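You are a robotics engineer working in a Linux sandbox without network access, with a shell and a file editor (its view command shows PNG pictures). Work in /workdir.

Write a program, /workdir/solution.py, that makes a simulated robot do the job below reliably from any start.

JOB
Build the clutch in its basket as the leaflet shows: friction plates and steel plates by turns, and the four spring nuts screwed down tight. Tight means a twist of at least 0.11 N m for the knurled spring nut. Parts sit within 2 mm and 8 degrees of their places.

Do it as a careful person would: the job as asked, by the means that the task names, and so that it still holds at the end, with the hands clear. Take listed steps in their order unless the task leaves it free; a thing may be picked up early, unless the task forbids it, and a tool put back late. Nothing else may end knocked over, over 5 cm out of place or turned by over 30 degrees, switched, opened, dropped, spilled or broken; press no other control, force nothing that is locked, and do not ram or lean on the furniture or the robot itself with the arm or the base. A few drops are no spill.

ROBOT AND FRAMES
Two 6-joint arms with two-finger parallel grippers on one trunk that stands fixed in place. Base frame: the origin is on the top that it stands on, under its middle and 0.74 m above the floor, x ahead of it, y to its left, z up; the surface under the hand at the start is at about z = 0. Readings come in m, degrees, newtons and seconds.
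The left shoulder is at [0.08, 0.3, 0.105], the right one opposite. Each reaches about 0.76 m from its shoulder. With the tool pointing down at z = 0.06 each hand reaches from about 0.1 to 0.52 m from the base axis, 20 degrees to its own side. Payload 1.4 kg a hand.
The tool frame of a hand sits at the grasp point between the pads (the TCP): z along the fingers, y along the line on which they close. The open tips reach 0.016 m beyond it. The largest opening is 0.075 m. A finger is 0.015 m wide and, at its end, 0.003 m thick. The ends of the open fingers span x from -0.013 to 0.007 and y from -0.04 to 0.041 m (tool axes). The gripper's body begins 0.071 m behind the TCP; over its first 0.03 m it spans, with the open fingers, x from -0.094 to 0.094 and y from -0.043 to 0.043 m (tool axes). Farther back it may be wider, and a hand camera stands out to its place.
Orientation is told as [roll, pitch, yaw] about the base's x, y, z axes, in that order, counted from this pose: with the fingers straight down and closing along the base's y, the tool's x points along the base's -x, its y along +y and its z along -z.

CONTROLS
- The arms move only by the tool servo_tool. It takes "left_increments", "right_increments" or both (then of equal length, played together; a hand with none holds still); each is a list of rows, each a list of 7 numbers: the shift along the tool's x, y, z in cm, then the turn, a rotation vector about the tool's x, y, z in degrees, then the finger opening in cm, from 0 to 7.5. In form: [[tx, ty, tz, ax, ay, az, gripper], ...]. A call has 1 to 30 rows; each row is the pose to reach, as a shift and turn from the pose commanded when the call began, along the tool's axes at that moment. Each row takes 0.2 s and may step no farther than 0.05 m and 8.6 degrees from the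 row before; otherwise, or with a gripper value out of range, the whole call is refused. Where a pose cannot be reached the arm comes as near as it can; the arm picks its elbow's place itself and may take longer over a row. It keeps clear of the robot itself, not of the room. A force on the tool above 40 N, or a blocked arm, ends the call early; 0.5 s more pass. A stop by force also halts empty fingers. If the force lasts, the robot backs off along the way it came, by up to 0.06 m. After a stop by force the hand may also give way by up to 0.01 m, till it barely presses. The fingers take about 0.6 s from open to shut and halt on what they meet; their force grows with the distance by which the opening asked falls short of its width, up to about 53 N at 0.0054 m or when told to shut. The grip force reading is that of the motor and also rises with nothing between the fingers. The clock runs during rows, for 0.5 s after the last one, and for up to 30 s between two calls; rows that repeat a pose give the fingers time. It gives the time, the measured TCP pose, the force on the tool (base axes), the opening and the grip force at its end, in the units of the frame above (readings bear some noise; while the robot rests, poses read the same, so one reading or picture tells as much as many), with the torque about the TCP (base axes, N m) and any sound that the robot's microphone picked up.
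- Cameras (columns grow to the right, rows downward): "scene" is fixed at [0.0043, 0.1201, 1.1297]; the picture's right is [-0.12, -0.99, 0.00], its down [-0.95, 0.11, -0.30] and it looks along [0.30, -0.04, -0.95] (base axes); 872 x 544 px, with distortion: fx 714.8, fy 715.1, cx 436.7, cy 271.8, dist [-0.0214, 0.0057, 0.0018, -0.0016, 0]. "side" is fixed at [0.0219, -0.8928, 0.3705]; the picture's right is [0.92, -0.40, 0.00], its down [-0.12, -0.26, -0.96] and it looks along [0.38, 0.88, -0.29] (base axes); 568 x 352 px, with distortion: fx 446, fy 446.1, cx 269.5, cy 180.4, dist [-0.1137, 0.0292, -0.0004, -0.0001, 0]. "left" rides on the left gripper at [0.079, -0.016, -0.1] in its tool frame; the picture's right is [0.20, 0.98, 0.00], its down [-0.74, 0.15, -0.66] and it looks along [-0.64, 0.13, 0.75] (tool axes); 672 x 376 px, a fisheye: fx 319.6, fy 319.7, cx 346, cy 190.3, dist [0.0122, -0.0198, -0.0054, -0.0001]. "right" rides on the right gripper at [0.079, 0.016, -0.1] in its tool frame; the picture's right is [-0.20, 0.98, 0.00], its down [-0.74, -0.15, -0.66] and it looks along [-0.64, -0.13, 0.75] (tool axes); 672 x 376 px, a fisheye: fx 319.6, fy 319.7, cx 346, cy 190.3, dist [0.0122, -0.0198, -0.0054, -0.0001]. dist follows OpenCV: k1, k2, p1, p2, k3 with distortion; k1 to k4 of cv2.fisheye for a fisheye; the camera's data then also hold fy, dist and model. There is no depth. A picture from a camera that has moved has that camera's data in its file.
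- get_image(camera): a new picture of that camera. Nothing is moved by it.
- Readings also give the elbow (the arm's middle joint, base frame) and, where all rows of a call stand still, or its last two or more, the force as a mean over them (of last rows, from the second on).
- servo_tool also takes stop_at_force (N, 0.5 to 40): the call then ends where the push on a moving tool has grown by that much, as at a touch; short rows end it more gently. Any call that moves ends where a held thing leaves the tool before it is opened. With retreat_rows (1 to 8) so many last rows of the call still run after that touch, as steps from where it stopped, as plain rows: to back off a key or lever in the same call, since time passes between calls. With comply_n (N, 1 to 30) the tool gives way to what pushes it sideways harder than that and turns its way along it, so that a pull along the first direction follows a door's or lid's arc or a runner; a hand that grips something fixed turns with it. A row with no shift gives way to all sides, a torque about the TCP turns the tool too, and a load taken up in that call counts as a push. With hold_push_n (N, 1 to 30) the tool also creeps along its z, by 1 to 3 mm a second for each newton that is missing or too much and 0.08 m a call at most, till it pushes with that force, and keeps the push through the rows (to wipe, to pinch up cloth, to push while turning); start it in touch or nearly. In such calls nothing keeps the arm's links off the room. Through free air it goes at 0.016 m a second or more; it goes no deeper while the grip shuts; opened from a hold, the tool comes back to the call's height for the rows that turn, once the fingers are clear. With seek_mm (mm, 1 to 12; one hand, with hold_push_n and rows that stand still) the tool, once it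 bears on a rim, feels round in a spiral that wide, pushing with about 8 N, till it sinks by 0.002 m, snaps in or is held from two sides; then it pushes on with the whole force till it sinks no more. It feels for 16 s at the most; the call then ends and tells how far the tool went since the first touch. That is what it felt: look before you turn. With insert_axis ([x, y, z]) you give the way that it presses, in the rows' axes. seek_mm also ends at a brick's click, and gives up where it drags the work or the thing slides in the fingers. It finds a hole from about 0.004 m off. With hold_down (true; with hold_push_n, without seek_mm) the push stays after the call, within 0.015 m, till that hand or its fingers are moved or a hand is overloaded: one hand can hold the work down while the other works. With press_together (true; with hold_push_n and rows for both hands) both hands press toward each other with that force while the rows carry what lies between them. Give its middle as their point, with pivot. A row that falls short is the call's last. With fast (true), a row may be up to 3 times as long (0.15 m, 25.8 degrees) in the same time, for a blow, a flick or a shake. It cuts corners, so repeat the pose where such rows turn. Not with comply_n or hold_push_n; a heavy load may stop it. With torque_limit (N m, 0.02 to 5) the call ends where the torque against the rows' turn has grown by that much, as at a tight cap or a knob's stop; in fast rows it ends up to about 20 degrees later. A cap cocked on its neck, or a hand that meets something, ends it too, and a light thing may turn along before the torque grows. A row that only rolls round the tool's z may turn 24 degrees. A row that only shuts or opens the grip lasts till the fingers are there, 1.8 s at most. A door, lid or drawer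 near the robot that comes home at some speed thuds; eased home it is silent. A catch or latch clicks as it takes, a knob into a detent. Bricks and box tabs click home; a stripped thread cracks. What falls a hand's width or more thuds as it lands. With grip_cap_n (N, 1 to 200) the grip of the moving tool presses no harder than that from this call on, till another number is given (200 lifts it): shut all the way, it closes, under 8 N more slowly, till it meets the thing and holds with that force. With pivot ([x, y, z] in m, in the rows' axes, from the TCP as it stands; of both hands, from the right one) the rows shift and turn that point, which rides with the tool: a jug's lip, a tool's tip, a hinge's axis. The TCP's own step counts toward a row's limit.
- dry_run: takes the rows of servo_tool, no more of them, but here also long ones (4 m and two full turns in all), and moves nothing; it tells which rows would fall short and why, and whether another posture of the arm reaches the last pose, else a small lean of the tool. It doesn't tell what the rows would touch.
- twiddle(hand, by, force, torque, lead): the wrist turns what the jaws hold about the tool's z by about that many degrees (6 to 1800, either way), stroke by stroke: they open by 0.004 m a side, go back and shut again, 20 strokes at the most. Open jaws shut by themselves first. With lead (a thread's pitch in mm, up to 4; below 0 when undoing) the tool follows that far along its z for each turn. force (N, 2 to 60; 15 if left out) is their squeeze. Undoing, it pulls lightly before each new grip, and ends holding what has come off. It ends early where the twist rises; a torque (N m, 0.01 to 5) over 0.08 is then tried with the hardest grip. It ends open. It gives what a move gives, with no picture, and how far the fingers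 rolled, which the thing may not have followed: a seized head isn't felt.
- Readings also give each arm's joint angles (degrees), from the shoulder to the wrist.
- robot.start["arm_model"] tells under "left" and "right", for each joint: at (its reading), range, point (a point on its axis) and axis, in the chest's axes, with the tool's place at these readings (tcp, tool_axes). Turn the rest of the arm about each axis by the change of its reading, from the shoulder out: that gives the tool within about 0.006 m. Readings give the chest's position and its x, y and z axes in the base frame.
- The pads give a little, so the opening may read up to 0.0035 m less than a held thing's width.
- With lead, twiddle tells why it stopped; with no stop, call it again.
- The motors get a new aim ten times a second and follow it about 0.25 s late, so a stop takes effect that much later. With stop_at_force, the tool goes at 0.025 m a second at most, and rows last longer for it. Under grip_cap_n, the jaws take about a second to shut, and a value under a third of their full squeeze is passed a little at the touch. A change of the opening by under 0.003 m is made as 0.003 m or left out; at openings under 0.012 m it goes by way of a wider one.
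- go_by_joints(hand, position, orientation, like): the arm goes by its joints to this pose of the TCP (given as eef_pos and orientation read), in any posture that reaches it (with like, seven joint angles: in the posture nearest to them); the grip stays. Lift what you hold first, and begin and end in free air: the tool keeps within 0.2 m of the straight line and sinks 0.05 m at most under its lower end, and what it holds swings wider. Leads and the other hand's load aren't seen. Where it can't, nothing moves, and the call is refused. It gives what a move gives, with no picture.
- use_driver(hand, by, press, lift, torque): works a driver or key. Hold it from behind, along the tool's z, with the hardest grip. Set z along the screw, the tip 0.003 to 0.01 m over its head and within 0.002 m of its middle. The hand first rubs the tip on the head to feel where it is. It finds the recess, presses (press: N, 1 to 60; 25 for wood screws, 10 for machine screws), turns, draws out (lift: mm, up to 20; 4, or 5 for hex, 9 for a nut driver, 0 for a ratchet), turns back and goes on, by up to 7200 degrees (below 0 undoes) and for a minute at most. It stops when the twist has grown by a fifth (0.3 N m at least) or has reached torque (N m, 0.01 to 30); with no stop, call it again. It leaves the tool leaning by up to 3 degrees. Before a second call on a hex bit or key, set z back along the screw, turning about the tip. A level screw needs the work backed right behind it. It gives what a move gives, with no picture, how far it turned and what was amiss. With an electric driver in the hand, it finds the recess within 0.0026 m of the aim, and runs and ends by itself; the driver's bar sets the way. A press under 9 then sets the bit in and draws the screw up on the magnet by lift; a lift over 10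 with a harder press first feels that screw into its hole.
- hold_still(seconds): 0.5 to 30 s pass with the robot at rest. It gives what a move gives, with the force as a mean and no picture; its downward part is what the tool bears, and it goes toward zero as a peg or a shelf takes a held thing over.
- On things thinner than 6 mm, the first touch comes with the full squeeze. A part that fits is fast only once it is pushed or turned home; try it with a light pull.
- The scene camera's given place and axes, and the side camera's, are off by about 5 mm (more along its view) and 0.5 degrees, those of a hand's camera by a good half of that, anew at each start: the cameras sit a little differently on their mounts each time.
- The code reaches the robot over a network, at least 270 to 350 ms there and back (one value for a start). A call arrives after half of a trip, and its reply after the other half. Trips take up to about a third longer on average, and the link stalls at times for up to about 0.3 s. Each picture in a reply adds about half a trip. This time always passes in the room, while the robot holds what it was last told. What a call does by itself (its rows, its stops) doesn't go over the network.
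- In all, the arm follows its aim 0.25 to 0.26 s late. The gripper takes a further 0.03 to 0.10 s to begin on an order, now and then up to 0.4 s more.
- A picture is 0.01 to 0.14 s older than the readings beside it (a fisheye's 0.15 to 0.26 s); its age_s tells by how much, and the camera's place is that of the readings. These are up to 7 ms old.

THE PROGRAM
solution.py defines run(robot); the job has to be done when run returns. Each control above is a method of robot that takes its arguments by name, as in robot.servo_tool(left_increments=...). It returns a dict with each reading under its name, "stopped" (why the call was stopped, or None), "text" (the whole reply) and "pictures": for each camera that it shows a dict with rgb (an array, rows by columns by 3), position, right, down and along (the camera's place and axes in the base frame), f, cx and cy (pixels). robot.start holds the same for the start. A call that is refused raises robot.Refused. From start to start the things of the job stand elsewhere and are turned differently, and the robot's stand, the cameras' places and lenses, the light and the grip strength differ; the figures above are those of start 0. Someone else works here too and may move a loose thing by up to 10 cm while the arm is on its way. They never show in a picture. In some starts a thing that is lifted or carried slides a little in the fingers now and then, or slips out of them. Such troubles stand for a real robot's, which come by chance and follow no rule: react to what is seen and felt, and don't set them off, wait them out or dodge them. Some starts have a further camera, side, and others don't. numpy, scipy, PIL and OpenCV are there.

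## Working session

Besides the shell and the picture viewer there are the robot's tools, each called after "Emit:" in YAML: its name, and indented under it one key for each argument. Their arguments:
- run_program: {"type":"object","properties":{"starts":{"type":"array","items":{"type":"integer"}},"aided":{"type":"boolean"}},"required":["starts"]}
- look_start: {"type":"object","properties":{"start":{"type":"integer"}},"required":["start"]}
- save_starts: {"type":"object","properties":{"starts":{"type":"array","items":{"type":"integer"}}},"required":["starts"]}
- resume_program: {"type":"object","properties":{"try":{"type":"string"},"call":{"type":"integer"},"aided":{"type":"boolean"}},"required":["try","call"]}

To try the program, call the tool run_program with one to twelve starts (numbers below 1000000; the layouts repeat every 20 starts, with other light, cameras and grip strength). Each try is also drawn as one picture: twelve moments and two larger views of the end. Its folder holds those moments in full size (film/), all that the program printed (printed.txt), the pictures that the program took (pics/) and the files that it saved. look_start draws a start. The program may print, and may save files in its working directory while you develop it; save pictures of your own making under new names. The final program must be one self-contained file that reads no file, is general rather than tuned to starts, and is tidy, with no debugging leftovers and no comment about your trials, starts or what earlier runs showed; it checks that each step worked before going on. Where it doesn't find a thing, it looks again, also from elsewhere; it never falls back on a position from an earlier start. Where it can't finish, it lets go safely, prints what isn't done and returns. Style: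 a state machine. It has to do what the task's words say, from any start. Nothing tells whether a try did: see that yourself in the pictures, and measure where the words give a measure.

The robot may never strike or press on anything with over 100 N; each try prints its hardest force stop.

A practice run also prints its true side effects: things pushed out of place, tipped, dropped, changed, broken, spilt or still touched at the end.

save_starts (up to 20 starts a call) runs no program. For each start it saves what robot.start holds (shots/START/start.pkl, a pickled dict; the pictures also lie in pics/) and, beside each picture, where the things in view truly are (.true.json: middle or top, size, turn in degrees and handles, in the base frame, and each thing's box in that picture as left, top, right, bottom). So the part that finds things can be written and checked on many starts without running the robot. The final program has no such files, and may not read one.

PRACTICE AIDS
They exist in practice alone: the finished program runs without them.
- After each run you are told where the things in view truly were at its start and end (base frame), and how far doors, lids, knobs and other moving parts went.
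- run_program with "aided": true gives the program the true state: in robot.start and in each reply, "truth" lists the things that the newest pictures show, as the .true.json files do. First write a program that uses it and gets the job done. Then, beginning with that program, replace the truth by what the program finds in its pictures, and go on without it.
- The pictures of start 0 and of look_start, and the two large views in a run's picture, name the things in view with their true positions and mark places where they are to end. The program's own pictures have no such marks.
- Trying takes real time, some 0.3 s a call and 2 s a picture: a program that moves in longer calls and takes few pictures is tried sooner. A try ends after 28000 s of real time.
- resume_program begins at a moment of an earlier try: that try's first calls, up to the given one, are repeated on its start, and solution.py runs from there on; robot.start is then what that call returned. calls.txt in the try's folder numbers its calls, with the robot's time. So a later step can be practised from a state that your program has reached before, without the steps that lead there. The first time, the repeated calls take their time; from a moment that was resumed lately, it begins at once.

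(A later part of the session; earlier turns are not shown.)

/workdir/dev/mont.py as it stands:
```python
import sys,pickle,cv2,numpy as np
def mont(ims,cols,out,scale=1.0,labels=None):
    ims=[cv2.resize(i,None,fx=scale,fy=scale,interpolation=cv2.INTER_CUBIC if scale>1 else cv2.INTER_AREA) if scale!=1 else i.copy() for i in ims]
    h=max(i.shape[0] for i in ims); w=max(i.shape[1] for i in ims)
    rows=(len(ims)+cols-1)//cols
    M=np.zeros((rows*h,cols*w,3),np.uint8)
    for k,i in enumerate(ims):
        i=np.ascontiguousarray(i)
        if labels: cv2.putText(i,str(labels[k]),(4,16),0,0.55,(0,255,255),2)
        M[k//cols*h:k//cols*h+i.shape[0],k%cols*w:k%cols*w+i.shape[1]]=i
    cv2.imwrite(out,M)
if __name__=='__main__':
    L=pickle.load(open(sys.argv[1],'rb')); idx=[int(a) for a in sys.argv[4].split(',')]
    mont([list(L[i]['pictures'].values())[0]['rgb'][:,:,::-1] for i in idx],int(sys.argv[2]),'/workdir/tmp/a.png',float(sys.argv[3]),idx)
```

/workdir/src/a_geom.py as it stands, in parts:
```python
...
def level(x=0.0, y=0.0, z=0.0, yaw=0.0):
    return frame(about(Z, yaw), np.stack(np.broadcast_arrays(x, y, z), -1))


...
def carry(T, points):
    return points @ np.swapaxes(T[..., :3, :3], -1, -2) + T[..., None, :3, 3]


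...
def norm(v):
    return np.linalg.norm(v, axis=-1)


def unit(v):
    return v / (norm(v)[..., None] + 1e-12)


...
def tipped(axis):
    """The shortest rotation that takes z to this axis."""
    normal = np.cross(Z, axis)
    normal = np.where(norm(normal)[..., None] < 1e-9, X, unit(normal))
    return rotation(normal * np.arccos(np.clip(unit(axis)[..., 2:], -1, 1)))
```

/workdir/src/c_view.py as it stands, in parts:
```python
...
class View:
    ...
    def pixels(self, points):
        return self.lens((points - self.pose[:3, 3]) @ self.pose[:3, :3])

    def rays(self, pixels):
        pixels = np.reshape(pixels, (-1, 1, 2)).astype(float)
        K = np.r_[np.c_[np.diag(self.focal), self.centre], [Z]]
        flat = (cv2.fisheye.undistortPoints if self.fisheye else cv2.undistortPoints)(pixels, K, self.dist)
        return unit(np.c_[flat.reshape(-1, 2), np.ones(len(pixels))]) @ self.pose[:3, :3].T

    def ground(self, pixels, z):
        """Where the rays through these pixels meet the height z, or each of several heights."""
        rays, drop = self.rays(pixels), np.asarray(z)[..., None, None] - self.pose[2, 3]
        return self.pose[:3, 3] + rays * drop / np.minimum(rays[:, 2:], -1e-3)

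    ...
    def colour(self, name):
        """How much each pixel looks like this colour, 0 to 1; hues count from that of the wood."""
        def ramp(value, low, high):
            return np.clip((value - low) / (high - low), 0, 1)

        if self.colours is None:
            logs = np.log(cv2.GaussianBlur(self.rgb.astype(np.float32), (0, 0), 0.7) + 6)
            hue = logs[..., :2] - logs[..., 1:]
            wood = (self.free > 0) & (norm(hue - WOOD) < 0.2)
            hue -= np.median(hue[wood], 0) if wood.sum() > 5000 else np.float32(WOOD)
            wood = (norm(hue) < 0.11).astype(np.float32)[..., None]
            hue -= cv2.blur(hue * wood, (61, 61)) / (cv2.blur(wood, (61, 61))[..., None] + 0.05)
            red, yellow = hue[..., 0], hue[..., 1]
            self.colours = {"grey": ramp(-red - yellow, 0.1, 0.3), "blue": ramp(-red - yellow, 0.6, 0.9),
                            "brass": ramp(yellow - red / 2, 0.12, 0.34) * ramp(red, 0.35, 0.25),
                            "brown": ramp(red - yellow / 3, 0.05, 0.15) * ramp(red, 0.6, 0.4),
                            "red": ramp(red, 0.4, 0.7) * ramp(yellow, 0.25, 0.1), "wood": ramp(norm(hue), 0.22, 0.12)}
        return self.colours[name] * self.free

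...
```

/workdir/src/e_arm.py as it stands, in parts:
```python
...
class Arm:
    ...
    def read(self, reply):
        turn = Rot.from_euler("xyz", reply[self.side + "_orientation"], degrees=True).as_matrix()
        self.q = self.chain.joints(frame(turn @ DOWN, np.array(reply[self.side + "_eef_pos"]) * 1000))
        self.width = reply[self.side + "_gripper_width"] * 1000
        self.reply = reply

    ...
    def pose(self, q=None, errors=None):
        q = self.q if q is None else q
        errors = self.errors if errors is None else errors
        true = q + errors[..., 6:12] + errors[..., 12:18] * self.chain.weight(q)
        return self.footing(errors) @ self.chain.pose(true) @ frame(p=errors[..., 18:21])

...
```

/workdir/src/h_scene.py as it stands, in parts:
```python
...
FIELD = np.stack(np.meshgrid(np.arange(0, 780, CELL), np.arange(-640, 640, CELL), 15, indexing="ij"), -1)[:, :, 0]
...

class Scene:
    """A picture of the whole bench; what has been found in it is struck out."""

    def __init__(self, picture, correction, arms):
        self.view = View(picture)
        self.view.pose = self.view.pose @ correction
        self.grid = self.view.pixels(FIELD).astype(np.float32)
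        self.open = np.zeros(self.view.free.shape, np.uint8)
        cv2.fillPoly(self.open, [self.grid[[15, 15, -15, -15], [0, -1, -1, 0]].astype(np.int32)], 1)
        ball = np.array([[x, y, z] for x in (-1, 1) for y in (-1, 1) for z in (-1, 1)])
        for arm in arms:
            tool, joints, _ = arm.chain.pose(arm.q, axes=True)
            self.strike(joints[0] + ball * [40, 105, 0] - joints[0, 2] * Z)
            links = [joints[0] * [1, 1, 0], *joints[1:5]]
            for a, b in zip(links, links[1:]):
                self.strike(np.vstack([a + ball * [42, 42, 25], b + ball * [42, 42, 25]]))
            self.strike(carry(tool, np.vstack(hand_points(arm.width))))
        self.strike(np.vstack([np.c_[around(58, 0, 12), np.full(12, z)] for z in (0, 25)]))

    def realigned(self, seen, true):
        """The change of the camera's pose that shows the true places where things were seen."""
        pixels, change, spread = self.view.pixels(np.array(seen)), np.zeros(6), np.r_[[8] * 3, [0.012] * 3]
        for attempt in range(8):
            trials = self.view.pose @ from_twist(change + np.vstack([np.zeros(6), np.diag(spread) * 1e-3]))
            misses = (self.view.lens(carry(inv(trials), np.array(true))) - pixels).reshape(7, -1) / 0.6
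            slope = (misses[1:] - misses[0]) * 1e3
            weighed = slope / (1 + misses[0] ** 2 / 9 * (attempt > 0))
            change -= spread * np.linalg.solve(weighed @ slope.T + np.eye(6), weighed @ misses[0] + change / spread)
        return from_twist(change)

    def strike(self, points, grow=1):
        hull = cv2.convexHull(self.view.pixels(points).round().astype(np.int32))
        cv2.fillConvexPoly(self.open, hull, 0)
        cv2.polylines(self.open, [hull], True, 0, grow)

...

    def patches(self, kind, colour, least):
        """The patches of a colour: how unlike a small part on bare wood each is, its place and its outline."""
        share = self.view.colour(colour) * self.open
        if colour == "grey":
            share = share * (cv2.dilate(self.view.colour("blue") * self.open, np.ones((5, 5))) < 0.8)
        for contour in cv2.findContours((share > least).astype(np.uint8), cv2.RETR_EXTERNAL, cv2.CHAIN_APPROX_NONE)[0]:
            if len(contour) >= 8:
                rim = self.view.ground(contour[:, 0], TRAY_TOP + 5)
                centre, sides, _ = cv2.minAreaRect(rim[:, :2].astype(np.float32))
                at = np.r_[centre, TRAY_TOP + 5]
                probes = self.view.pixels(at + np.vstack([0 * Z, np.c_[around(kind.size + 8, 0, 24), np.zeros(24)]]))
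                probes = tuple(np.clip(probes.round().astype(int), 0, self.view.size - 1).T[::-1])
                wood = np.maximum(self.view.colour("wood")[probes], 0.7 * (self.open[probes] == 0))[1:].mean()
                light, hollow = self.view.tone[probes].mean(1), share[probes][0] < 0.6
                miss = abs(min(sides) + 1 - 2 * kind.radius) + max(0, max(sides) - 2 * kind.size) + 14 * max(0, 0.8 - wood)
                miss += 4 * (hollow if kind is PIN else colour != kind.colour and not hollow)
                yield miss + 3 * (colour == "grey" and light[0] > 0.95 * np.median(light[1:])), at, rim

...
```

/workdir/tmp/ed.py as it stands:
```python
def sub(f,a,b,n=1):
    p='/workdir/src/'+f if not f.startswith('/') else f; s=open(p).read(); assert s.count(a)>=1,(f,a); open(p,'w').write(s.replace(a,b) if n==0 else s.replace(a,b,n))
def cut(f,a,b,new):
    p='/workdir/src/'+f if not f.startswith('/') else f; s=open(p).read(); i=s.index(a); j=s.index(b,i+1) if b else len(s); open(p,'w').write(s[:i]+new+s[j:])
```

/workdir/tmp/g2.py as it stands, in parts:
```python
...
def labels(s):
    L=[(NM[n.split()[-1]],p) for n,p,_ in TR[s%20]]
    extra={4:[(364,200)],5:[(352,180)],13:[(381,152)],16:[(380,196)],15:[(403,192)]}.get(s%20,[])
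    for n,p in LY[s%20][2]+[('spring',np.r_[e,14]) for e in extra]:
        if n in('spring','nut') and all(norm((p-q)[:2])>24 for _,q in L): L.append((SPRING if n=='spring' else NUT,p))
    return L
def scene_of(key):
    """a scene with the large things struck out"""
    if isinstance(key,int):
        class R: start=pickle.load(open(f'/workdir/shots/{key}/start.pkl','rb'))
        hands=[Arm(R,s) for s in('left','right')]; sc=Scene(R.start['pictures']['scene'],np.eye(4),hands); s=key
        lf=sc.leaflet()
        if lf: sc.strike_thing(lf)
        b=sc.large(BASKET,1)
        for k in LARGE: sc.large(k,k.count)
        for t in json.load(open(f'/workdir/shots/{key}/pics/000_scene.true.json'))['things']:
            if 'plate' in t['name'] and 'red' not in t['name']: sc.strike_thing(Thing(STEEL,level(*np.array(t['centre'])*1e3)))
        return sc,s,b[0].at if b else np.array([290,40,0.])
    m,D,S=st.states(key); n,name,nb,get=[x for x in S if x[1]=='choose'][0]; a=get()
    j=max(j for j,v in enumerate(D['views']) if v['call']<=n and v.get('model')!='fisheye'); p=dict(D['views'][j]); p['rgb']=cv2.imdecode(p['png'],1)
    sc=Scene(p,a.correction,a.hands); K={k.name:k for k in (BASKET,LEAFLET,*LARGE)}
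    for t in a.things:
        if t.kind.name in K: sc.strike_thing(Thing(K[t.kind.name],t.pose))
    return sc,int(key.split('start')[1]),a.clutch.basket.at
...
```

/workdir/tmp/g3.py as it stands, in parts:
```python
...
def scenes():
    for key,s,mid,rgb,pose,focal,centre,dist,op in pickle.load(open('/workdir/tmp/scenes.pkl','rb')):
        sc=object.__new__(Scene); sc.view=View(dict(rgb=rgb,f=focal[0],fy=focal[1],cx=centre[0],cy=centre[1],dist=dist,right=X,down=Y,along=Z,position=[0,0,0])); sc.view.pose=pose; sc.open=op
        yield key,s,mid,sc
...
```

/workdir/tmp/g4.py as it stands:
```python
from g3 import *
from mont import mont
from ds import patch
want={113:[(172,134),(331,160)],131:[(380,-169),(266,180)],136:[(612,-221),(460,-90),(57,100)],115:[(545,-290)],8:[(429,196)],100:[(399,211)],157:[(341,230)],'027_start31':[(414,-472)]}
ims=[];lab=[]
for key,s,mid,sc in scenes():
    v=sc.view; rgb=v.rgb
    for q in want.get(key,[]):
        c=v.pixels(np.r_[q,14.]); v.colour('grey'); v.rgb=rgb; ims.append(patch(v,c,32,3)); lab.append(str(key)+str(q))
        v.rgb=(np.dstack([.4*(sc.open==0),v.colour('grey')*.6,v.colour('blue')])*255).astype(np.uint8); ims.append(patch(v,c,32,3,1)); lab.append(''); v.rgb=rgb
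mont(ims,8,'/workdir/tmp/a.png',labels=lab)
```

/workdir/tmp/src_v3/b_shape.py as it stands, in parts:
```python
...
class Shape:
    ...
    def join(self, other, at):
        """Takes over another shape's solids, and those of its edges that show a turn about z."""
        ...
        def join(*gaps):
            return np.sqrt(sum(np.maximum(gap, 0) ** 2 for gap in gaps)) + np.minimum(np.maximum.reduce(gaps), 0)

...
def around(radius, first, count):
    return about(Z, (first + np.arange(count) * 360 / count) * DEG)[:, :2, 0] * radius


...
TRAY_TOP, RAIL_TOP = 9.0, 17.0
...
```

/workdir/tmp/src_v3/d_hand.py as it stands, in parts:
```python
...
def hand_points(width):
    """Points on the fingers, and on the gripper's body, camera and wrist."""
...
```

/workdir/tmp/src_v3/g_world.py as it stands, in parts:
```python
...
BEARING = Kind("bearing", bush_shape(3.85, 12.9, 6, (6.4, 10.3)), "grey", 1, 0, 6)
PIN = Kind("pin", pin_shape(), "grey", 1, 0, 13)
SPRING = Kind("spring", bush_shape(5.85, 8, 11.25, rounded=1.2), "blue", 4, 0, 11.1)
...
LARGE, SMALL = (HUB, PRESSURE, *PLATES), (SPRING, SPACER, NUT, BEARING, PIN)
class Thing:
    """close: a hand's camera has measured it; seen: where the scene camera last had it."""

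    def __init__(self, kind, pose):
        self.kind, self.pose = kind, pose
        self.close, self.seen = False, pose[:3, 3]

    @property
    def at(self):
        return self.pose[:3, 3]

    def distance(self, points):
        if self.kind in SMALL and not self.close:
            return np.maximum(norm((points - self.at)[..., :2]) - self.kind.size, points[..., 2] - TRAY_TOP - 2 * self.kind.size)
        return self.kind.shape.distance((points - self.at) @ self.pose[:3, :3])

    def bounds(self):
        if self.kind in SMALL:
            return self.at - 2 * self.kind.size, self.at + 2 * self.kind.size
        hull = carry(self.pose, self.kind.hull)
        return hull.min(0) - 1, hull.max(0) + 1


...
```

```bash
cd /workdir; cp -r src tmp/src_v4; cat tmp/ed.py; sed -n '/^def tipped/,/^$/p;/^def around/,/^$/p;/^def tilt_of/,/^$/p' src/a_geom.py; sed -n '/^def pin_shape/,/^def tray/p' src/b_shape.py | head -40; cat > tmp/x.py <<'E'
from ed import *
sub('c_view.py','''self.colours = {"grey": ramp(-red - yellow, 0.1, 0.3), "blue": ramp(-red - yellow, 0.6, 0.9),
''','''self.colours = {"grey": ramp(-red - yellow, 0.1, 0.3), "blue": ramp(-red - yellow, 0.6, 0.9),
                            "cold": ramp(-red - yellow, 0, 1),
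''')
cut('h_scene.py','class Scene:','    def realigned','''class Scene:
    """A picture of the bench from high up; the robot, and what has been found, is struck out."""

    def __init__(self, view, arms):
        self.view = view
        self.grid = view.pixels(FIELD).astype(np.float32)
        rows, columns = np.indices(view.free.shape)
        x, y, _ = view.ground(np.stack([columns, rows], -1), 15).T.reshape(3, *rows.shape)
        self.open = view.free * ((x > 25) & (x < 750) & (np.abs(y) < 635))
        ball = np.array([[x, y, z] for x in (-1, 1) for y in (-1, 1) for z in (-1, 1)])
        for arm in arms:
            tool, joints, _ = arm.chain.pose(arm.q, axes=True)
            self.strike(joints[0] + ball * [40, 105, 0] - joints[0, 2] * Z)
            if not view.fisheye:
                links = [joints[0] * [1, 1, 0], *joints[1:5]]
                for a, b in zip(links, links[1:]):
                    self.strike(np.vstack([a + ball * [42, 42, 25], b + ball * [42, 42, 25]]))
                self.strike(carry(tool, np.vstack(hand_points(arm.width))))
        self.strike(np.vstack([np.c_[around(58, 0, 12), np.full(12, z)] for z in (0, 25)]))

''')
s=open('/workdir/src/h_scene.py').read()
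s=s[:s.index('    def patches')]+'''    def unlikeness(self, kind, contour):
        """How unlike a small part on bare wood a patch of the picture is, and where it lies."""
        view, eye = self.view, self.view.pose[:3, 3]
        at = view.ground(contour[:, 0].mean(0), TRAY_TOP + 5)[0]
        across = tipped(unit(at - eye))[:, :2]
        sides = cv2.minAreaRect((view.rays(contour[:, 0]) @ across * norm(at - eye)).astype(np.float32))[1]
        sides = np.array(sides) + {SPRING: -2.5, BEARING: 2}.get(kind, 0.5)
        least = min(2 * kind.radius, np.ptp(kind.hull[:, 2]))
        miss = (np.abs(sides - 2 * kind.radius) + np.abs(sides - sides.clip(least, 2 * kind.size))[::-1]).min()
        ring = view.pixels(at + around(kind.size + 8, 0, 24) @ across.T)
        ring = tuple(np.clip(ring.round().astype(int), 0, view.size - 1).T[::-1])
        miss += 14 * max(0, 0.85 - np.maximum(view.colour("wood")[ring], 0.75 * (self.open[ring] == 0)).mean())
        if kind.colour == "brass" or miss > 12:
            return miss, at
        inside = cv2.drawContours(np.zeros_like(self.open), [contour], -1, 1, -1) > 0
        cold = np.percentile(view.colour("cold")[inside], 85)
        light = view.tone[inside].mean(1) / np.median(view.tone[ring].mean(1))
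        miss += 25 * max(0, 0.68 - cold if kind is SPRING else max(cold - 0.55, 0.33 - cold))
        return miss + 25 * max(0, light.mean() - 0.92, light.min() - (0.8 if kind is PIN else 0.7)), at

    def small(self, kind, count, middle, blanks, limit):
        """The likeliest places of a small part: near the middle of the work, and off the blanks, where a closer
        look has found nothing."""
        ranked, found = [], []
        colour = "grey" if kind is SPRING else kind.colour
        for colour, least, doubt in (colour, 0.5, 0), (colour, 0.2, 2), (colour, 0.8, 2), ("blue", 0.3, 2):
            patches = (self.view.colour(colour) * self.open > least).astype(np.uint8)
            for contour in cv2.findContours(patches, cv2.RETR_EXTERNAL, cv2.CHAIN_APPROX_NONE)[0]:
                if 8 <= len(contour) < 200 and (colour != "blue" or kind is SPRING):
                    miss, at = self.unlikeness(kind, contour)
                    miss += max(0, norm(at - middle) - 500) / 10 + 5 * sum(norm((at - blank)[:2]) < 15 for blank in blanks)
                    ranked.append((miss + doubt, at, contour))
        for miss, at, contour in sorted(ranked, key=lambda item: item[0]):
            if miss < limit and len(found) < count and all(norm(at - thing.at) > 14 for thing in found):
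                self.strike(self.view.ground(contour[:, 0], 0), 3)
                found.append(Thing(kind, level(*at), miss))
        return found
'''
open('/workdir/src/h_scene.py','w').write(s)
sub('g_world.py','''    """close: a hand's camera has measured it; seen: where the scene camera last had it."""

    def __init__(self, kind, pose):
        self.kind, self.pose = kind, pose
        self.close, self.seen = False, pose[:3, 3]
''','''    """close: a hand's camera has measured it; seen: where the scene camera last had it; doubt: how unlike
    its kind it looked there; top: the direction of the end that has to go up, if only one of two like ends may."""

    def __init__(self, kind, pose, doubt=0.0):
        self.kind, self.pose, self.doubt = kind, pose, doubt
        self.close, self.seen, self.top = False, pose[:3, 3], None
''')
E
cd tmp; python3 x.py; sed -i 's/sc=Scene(R.start\[.pictures.\]\[.scene.\],np.eye(4),hands)/sc=Scene(View(R.start["pictures"]["scene"]),hands)/; s/sc=Scene(p,a.correction,a.hands); K=/v=View(p); v.pose=v.pose@a.correction; sc=Scene(v,a.hands); K=/' g2.py
cat > g6.py <<'E'
from g3 import *
import collections
def one(a):
    key,s,mid,sc=a; v=sc.view; L=labels(s); op=sc.open.copy(); res={}; out=[]; costs=[]
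    for k in SMALL: sc.open=op.copy(); res[k]=sc.small(k,k.count+1,mid,[],14)
    D=[(t.at-p)[:2] for k in SMALL for t in res[k][:k.count] for kk,p in L if kk is k and norm((t.at-p)[:2])<40]; off=np.r_[np.median(D,0) if D else [0,0],0]
    for k in SMALL:
        T=[p+off for kk,p in L if kk is k]
        for p in T:
            px=v.pixels(p).round().astype(int); vis=(px>8).all() and (px<v.size-8).all() and op[px[1]-7:px[1]+8,px[0]-7:px[0]+8].all()
            r=[(i,t.doubt) for i,t in enumerate(res[k]) if norm((t.at-p)[:2])<20]
            if vis: costs.append((k.name,1,r[0][1] if r else 20))
            if vis and (not r or r[0][1]>6 or r[0][0]>=k.count): out.append('%s(%d,%d)%s'%(k.name[:3],p[0],p[1],'#%d %.1f'%r[0] if r else '-'))
        for t in res[k]:
            if all(norm((t.at-p)[:2])>=20 for p in T):
                costs.append((k.name,0,t.doubt))
                if t.doubt<5: out.append('FALSE %s(%d,%d)%.1f=%s'%(k.name[:3],*t.at[:2],t.doubt,next((kk.name[:3] for kk,p in L if norm((t.at-p-off)[:2])<20),'')))
    return key,out,costs
if __name__=='__main__':
    C=[]
    for key,out,costs in Pool(2).imap(one,scenes()):
        C+=costs
        if out: print(key,' '.join(out))
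    for k in SMALL: print(k.name,'true',np.percentile([c for n,t,c in C if n==k.name and t],[50,90,97,99]),'false',np.sort([c for n,t,c in C if n==k.name and not t])[[0,3,10,20]])
E
time python3 g6.py
```

```text
def sub(f,a,b,n=1):
    p='/workdir/src/'+f if not f.startswith('/') else f; s=open(p).read(); assert s.count(a)>=1,(f,a); open(p,'w').write(s.replace(a,b) if n==0 else s.replace(a,b,n))
def cut(f,a,b,new):
    p='/workdir/src/'+f if not f.startswith('/') else f; s=open(p).read(); i=s.index(a); j=s.index(b,i+1) if b else len(s); open(p,'w').write(s[:i]+new+s[j:])
def tilt_of(T):
    return np.arccos(np.clip(T[..., 2, 2], -1, 1))

def tipped(axis):
    """The shortest rotation that takes z to this axis."""
    normal = np.cross(Z, axis)
    normal = np.where(norm(normal)[..., None] < 1e-9, X, unit(normal))
    return rotation(normal * np.arccos(np.clip(unit(axis)[..., 2:], -1, 1)))
def pin_shape():
    s = Shape()
    s.ring(7.3, 11.1, 28)
    s.ring(7.3, 0, 28)
    s.ring(3.4, -13, 14)
    s.wall(7.3, 0, 11.1, 8)
    s.wall(3.4, -13, 0, 8)
    s.tube(0, 7.4, 0, 11.2)
    s.tube(0, 3.4, -13, 1)
    return s


PITCH = 144.0  # between the plates on a tray
TRAY_TOP, RAIL_TOP = 9.0, 17.0


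def tray_shape(side):
3 FALSE bea(594,284)2.1= FALSE pin(594,284)4.7=
7 pin(225,-191)#1 3.8 FALSE pin(367,441)2.6=
10 FALSE bea(350,468)4.6=
12 FALSE bea(559,-297)3.7=
14 FALSE bea(567,302)4.6=
15 pin(440,-29)#1 5.3 FALSE pin(541,-290)1.7=bea
17 FALSE bea(583,-278)5.0= FALSE pin(583,-278)4.6=
100 nut(131,-134)#3 12.1
101 FALSE bea(571,307)2.8= pin(211,-214)- FALSE pin(572,308)3.4= FALSE pin(327,-458)4.0=
102 FALSE bea(46,407)3.8=
103 FALSE spa(294,-148)4.0=nut pin(193,-121)#1 4.1 FALSE pin(122,-206)1.7=bea
105 FALSE bea(353,458)5.0=
106 pin(198,78)#1 5.2 FALSE pin(147,169)4.8=spr
109 FALSE pin(219,423)4.6=
115 bea(551,-291)-
116 spa(135,256)-
120 FALSE bea(581,-324)4.6=
124 pin(515,-205)#1 4.4 FALSE pin(531,266)3.7=
125 pin(542,-189)#1 7.9 FALSE pin(567,-311)4.2=
126 pin(194,94)#0 6.2
130 pin(451,-263)#1 11.5 FALSE pin(561,-235)2.1=bea
135 bea(542,-287)-
136 spr(52,79)#3 6.1 FALSE bea(50,76)4.5=spr pin(455,-110)#1 3.8 FALSE pin(50,76)3.3=spr
142 FALSE bea(564,289)3.1= pin(479,138)- FALSE pin(566,-277)3.8= FALSE pin(564,289)4.9=
146 FALSE bea(519,-312)0.6= pin(195,79)#1 4.8 FALSE pin(520,-312)2.3=
147 pin(214,-180)#1 5.4 FALSE pin(319,428)4.7=
152 FALSE bea(537,270)1.2= FALSE pin(537,270)4.6=
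153 pin(494,-70)#1 4.8 FALSE pin(168,-120)2.5=bea
155 bea(550,-293)- FALSE pin(80,159)4.6=spr
156 FALSE pin(618,-213)4.1=bea
159 FALSE bea(307,440)3.5=
021_start5 pin(534,-194)#1 7.2
023_start25 pin(535,-194)#1 4.6 FALSE pin(124,123)3.7=spr
023_start30 FALSE pin(550,-233)4.7=bea
027_start31 pin(414,-471)- FALSE pin(435,-461)2.8=
027_start34 FALSE pin(437,-111)4.6=bea
027_start35 pin(440,-23)#1 5.7 FALSE pin(279,200)4.2=spr
027_start36 FALSE pin(603,-235)4.4=bea
027_start37 FALSE pin(458,-23)4.6=bea
027_start43 pin(199,-112)-
027_start50 FALSE pin(550,-236)4.2=bea
027_start53 pin(496,-75)#1 2.6 FALSE pin(169,-124)0.6=bea
spring true [0.94 2.35 2.97 4.07] false [5.57 6.47 8.13 9.17]
spacer true [1.06 2.07 2.62 6.96] false [ 4.04  8.42 10.11 10.47]Traceback (most recent call last):
  File "/workdir/tmp/g6.py", line 24, in <module>
    for k in SMALL: print(k.name,'true',np.percentile([c for n,t,c in C if n==k.name and t],[50,90,97,99]),'false',np.sort([c for n,t,c in C if n==k.name and not t])[[0,3,10,20]])
                                                                                                                   ~~~~~~~~~~~~~~~~~~~~~~~~~~~~~~~~~~~~~~~~~~~~~~~~~~^^^^^^^^^^^^^
IndexError: index 20 is out of bounds for axis 0 with size 14

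real	0m21.838s
user	0m31.579s
sys	0m2.899s
```

```bash
cd /workdir/tmp; rm -f a.png; cat > x.py <<'E'
from ed import *
sub('h_scene.py','''{SPRING: -2.5, BEARING: 2}.get(kind, 0.5)
        least = min(2 * kind.radius, np.ptp(kind.hull[:, 2]))
        miss = (np.abs(sides - 2 * kind.radius) + np.abs(sides - sides.clip(least, 2 * kind.size))[::-1]).min()
''','''{"blue": -2.5, "grey": 2.3, "brass": 0.5}[kind.colour]
        unround = np.abs(sides - 2 * kind.radius)
        unfit = np.abs(sides - sides.clip(min(2 * kind.radius, np.ptp(kind.hull[:, 2])), 2 * kind.size))
        miss = (unround + (unfit + 0.2 * unround)[::-1]).min()
''')
sub('h_scene.py','''        return miss + 25 * max(0, light.mean() - 0.92, light.min() - (0.8 if kind is PIN else 0.7)), at
''','''        return miss + 25 * max(0, light.mean() - 0.92, 0.6 - light.min() if kind is PIN else light.min() - 0.7), at
''')
E
python3 x.py; sed -i 's/\[\[0,3,10,20\]\]/[:16:3]/; s/if t.doubt<5:/if t.doubt<5 and not (isinstance(key,int) and t.at[0]>510 and 260<abs(t.at[1])<330):/' g6.py; python3 g6.py; sed -i "s/^want=.*/want={101:[(207,-217)],142:[(473,141)],'027_start43':[(199,-112)],'027_start31':[(414,-472)],116:[(133,243)],130:[(449,-262)],100:[(150,-128)],125:[(536,-195)]}/; s/v.colour('blue')\]/v.colour('brass')]/" g4.py; python3 g4.py
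```

```text
7 FALSE pin(367,441)4.5=
10 FALSE bea(350,468)4.4=
100 nut(131,-134)-
101 FALSE pin(326,-458)3.1=
109 pin(507,-11)#1 1.7 FALSE pin(219,423)1.0=
113 spr(389,145)#3 7.2
115 bea(551,-291)-
116 spa(135,256)-
130 pin(451,-263)#1 8.4
132 spr(361,130)#3 6.8
135 bea(542,-287)-
136 spr(52,78)#3 6.2 FALSE pin(300,281)4.6=
155 bea(550,-293)-
159 FALSE bea(307,440)4.2=
023_start29 spr(272,151)#3 6.0
027_start31 pin(414,-471)- FALSE pin(435,-461)1.0=
027_start53 FALSE pin(168,-124)4.0=bea
spring true [1.75 3.46 4.48 5.91] false [6.18 7.59 8.5  8.95 9.1  9.67]
spacer true [1.48 2.44 3.29 7.54] false [ 9.15 12.   12.41 12.74 12.76 12.88]
nut true [0.74 1.47 2.06 2.9 ] false [10.18 13.75]
bearing true [ 0.96  2.63  6.8  20.  ] false [2.93 4.44 5.76 6.18 6.87 7.14]
pin true [1.31 2.93 4.35 8.32] false [0.98 3.15 4.54 5.52 6.13 6.61]
```

View /workdir/tmp/a.png

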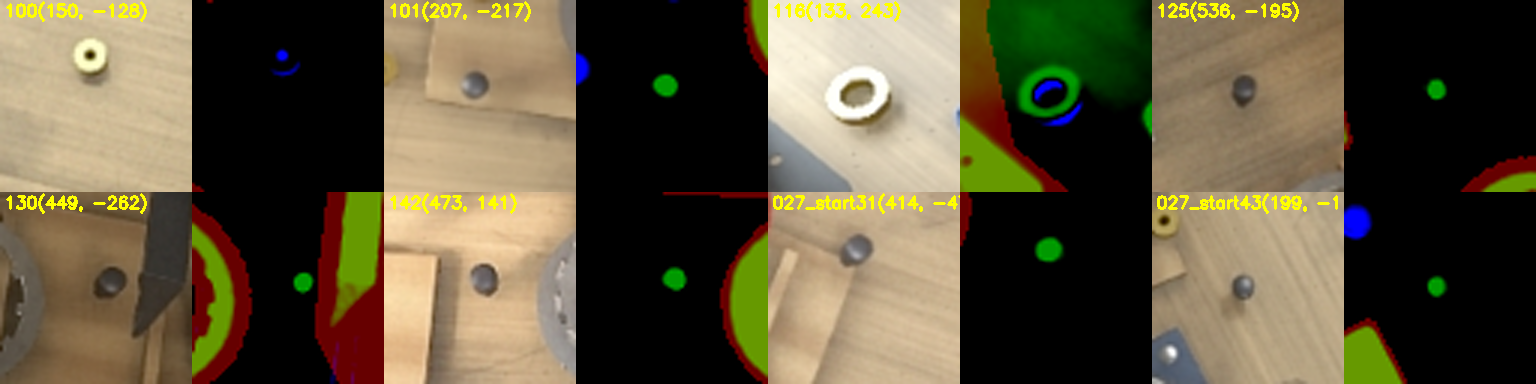

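```bash
cd /workdir; rm -f tmp/a.png; python3 dev/show.py 027_start48:144,145,195,196 4 1.4
```

```text
(no output)
```

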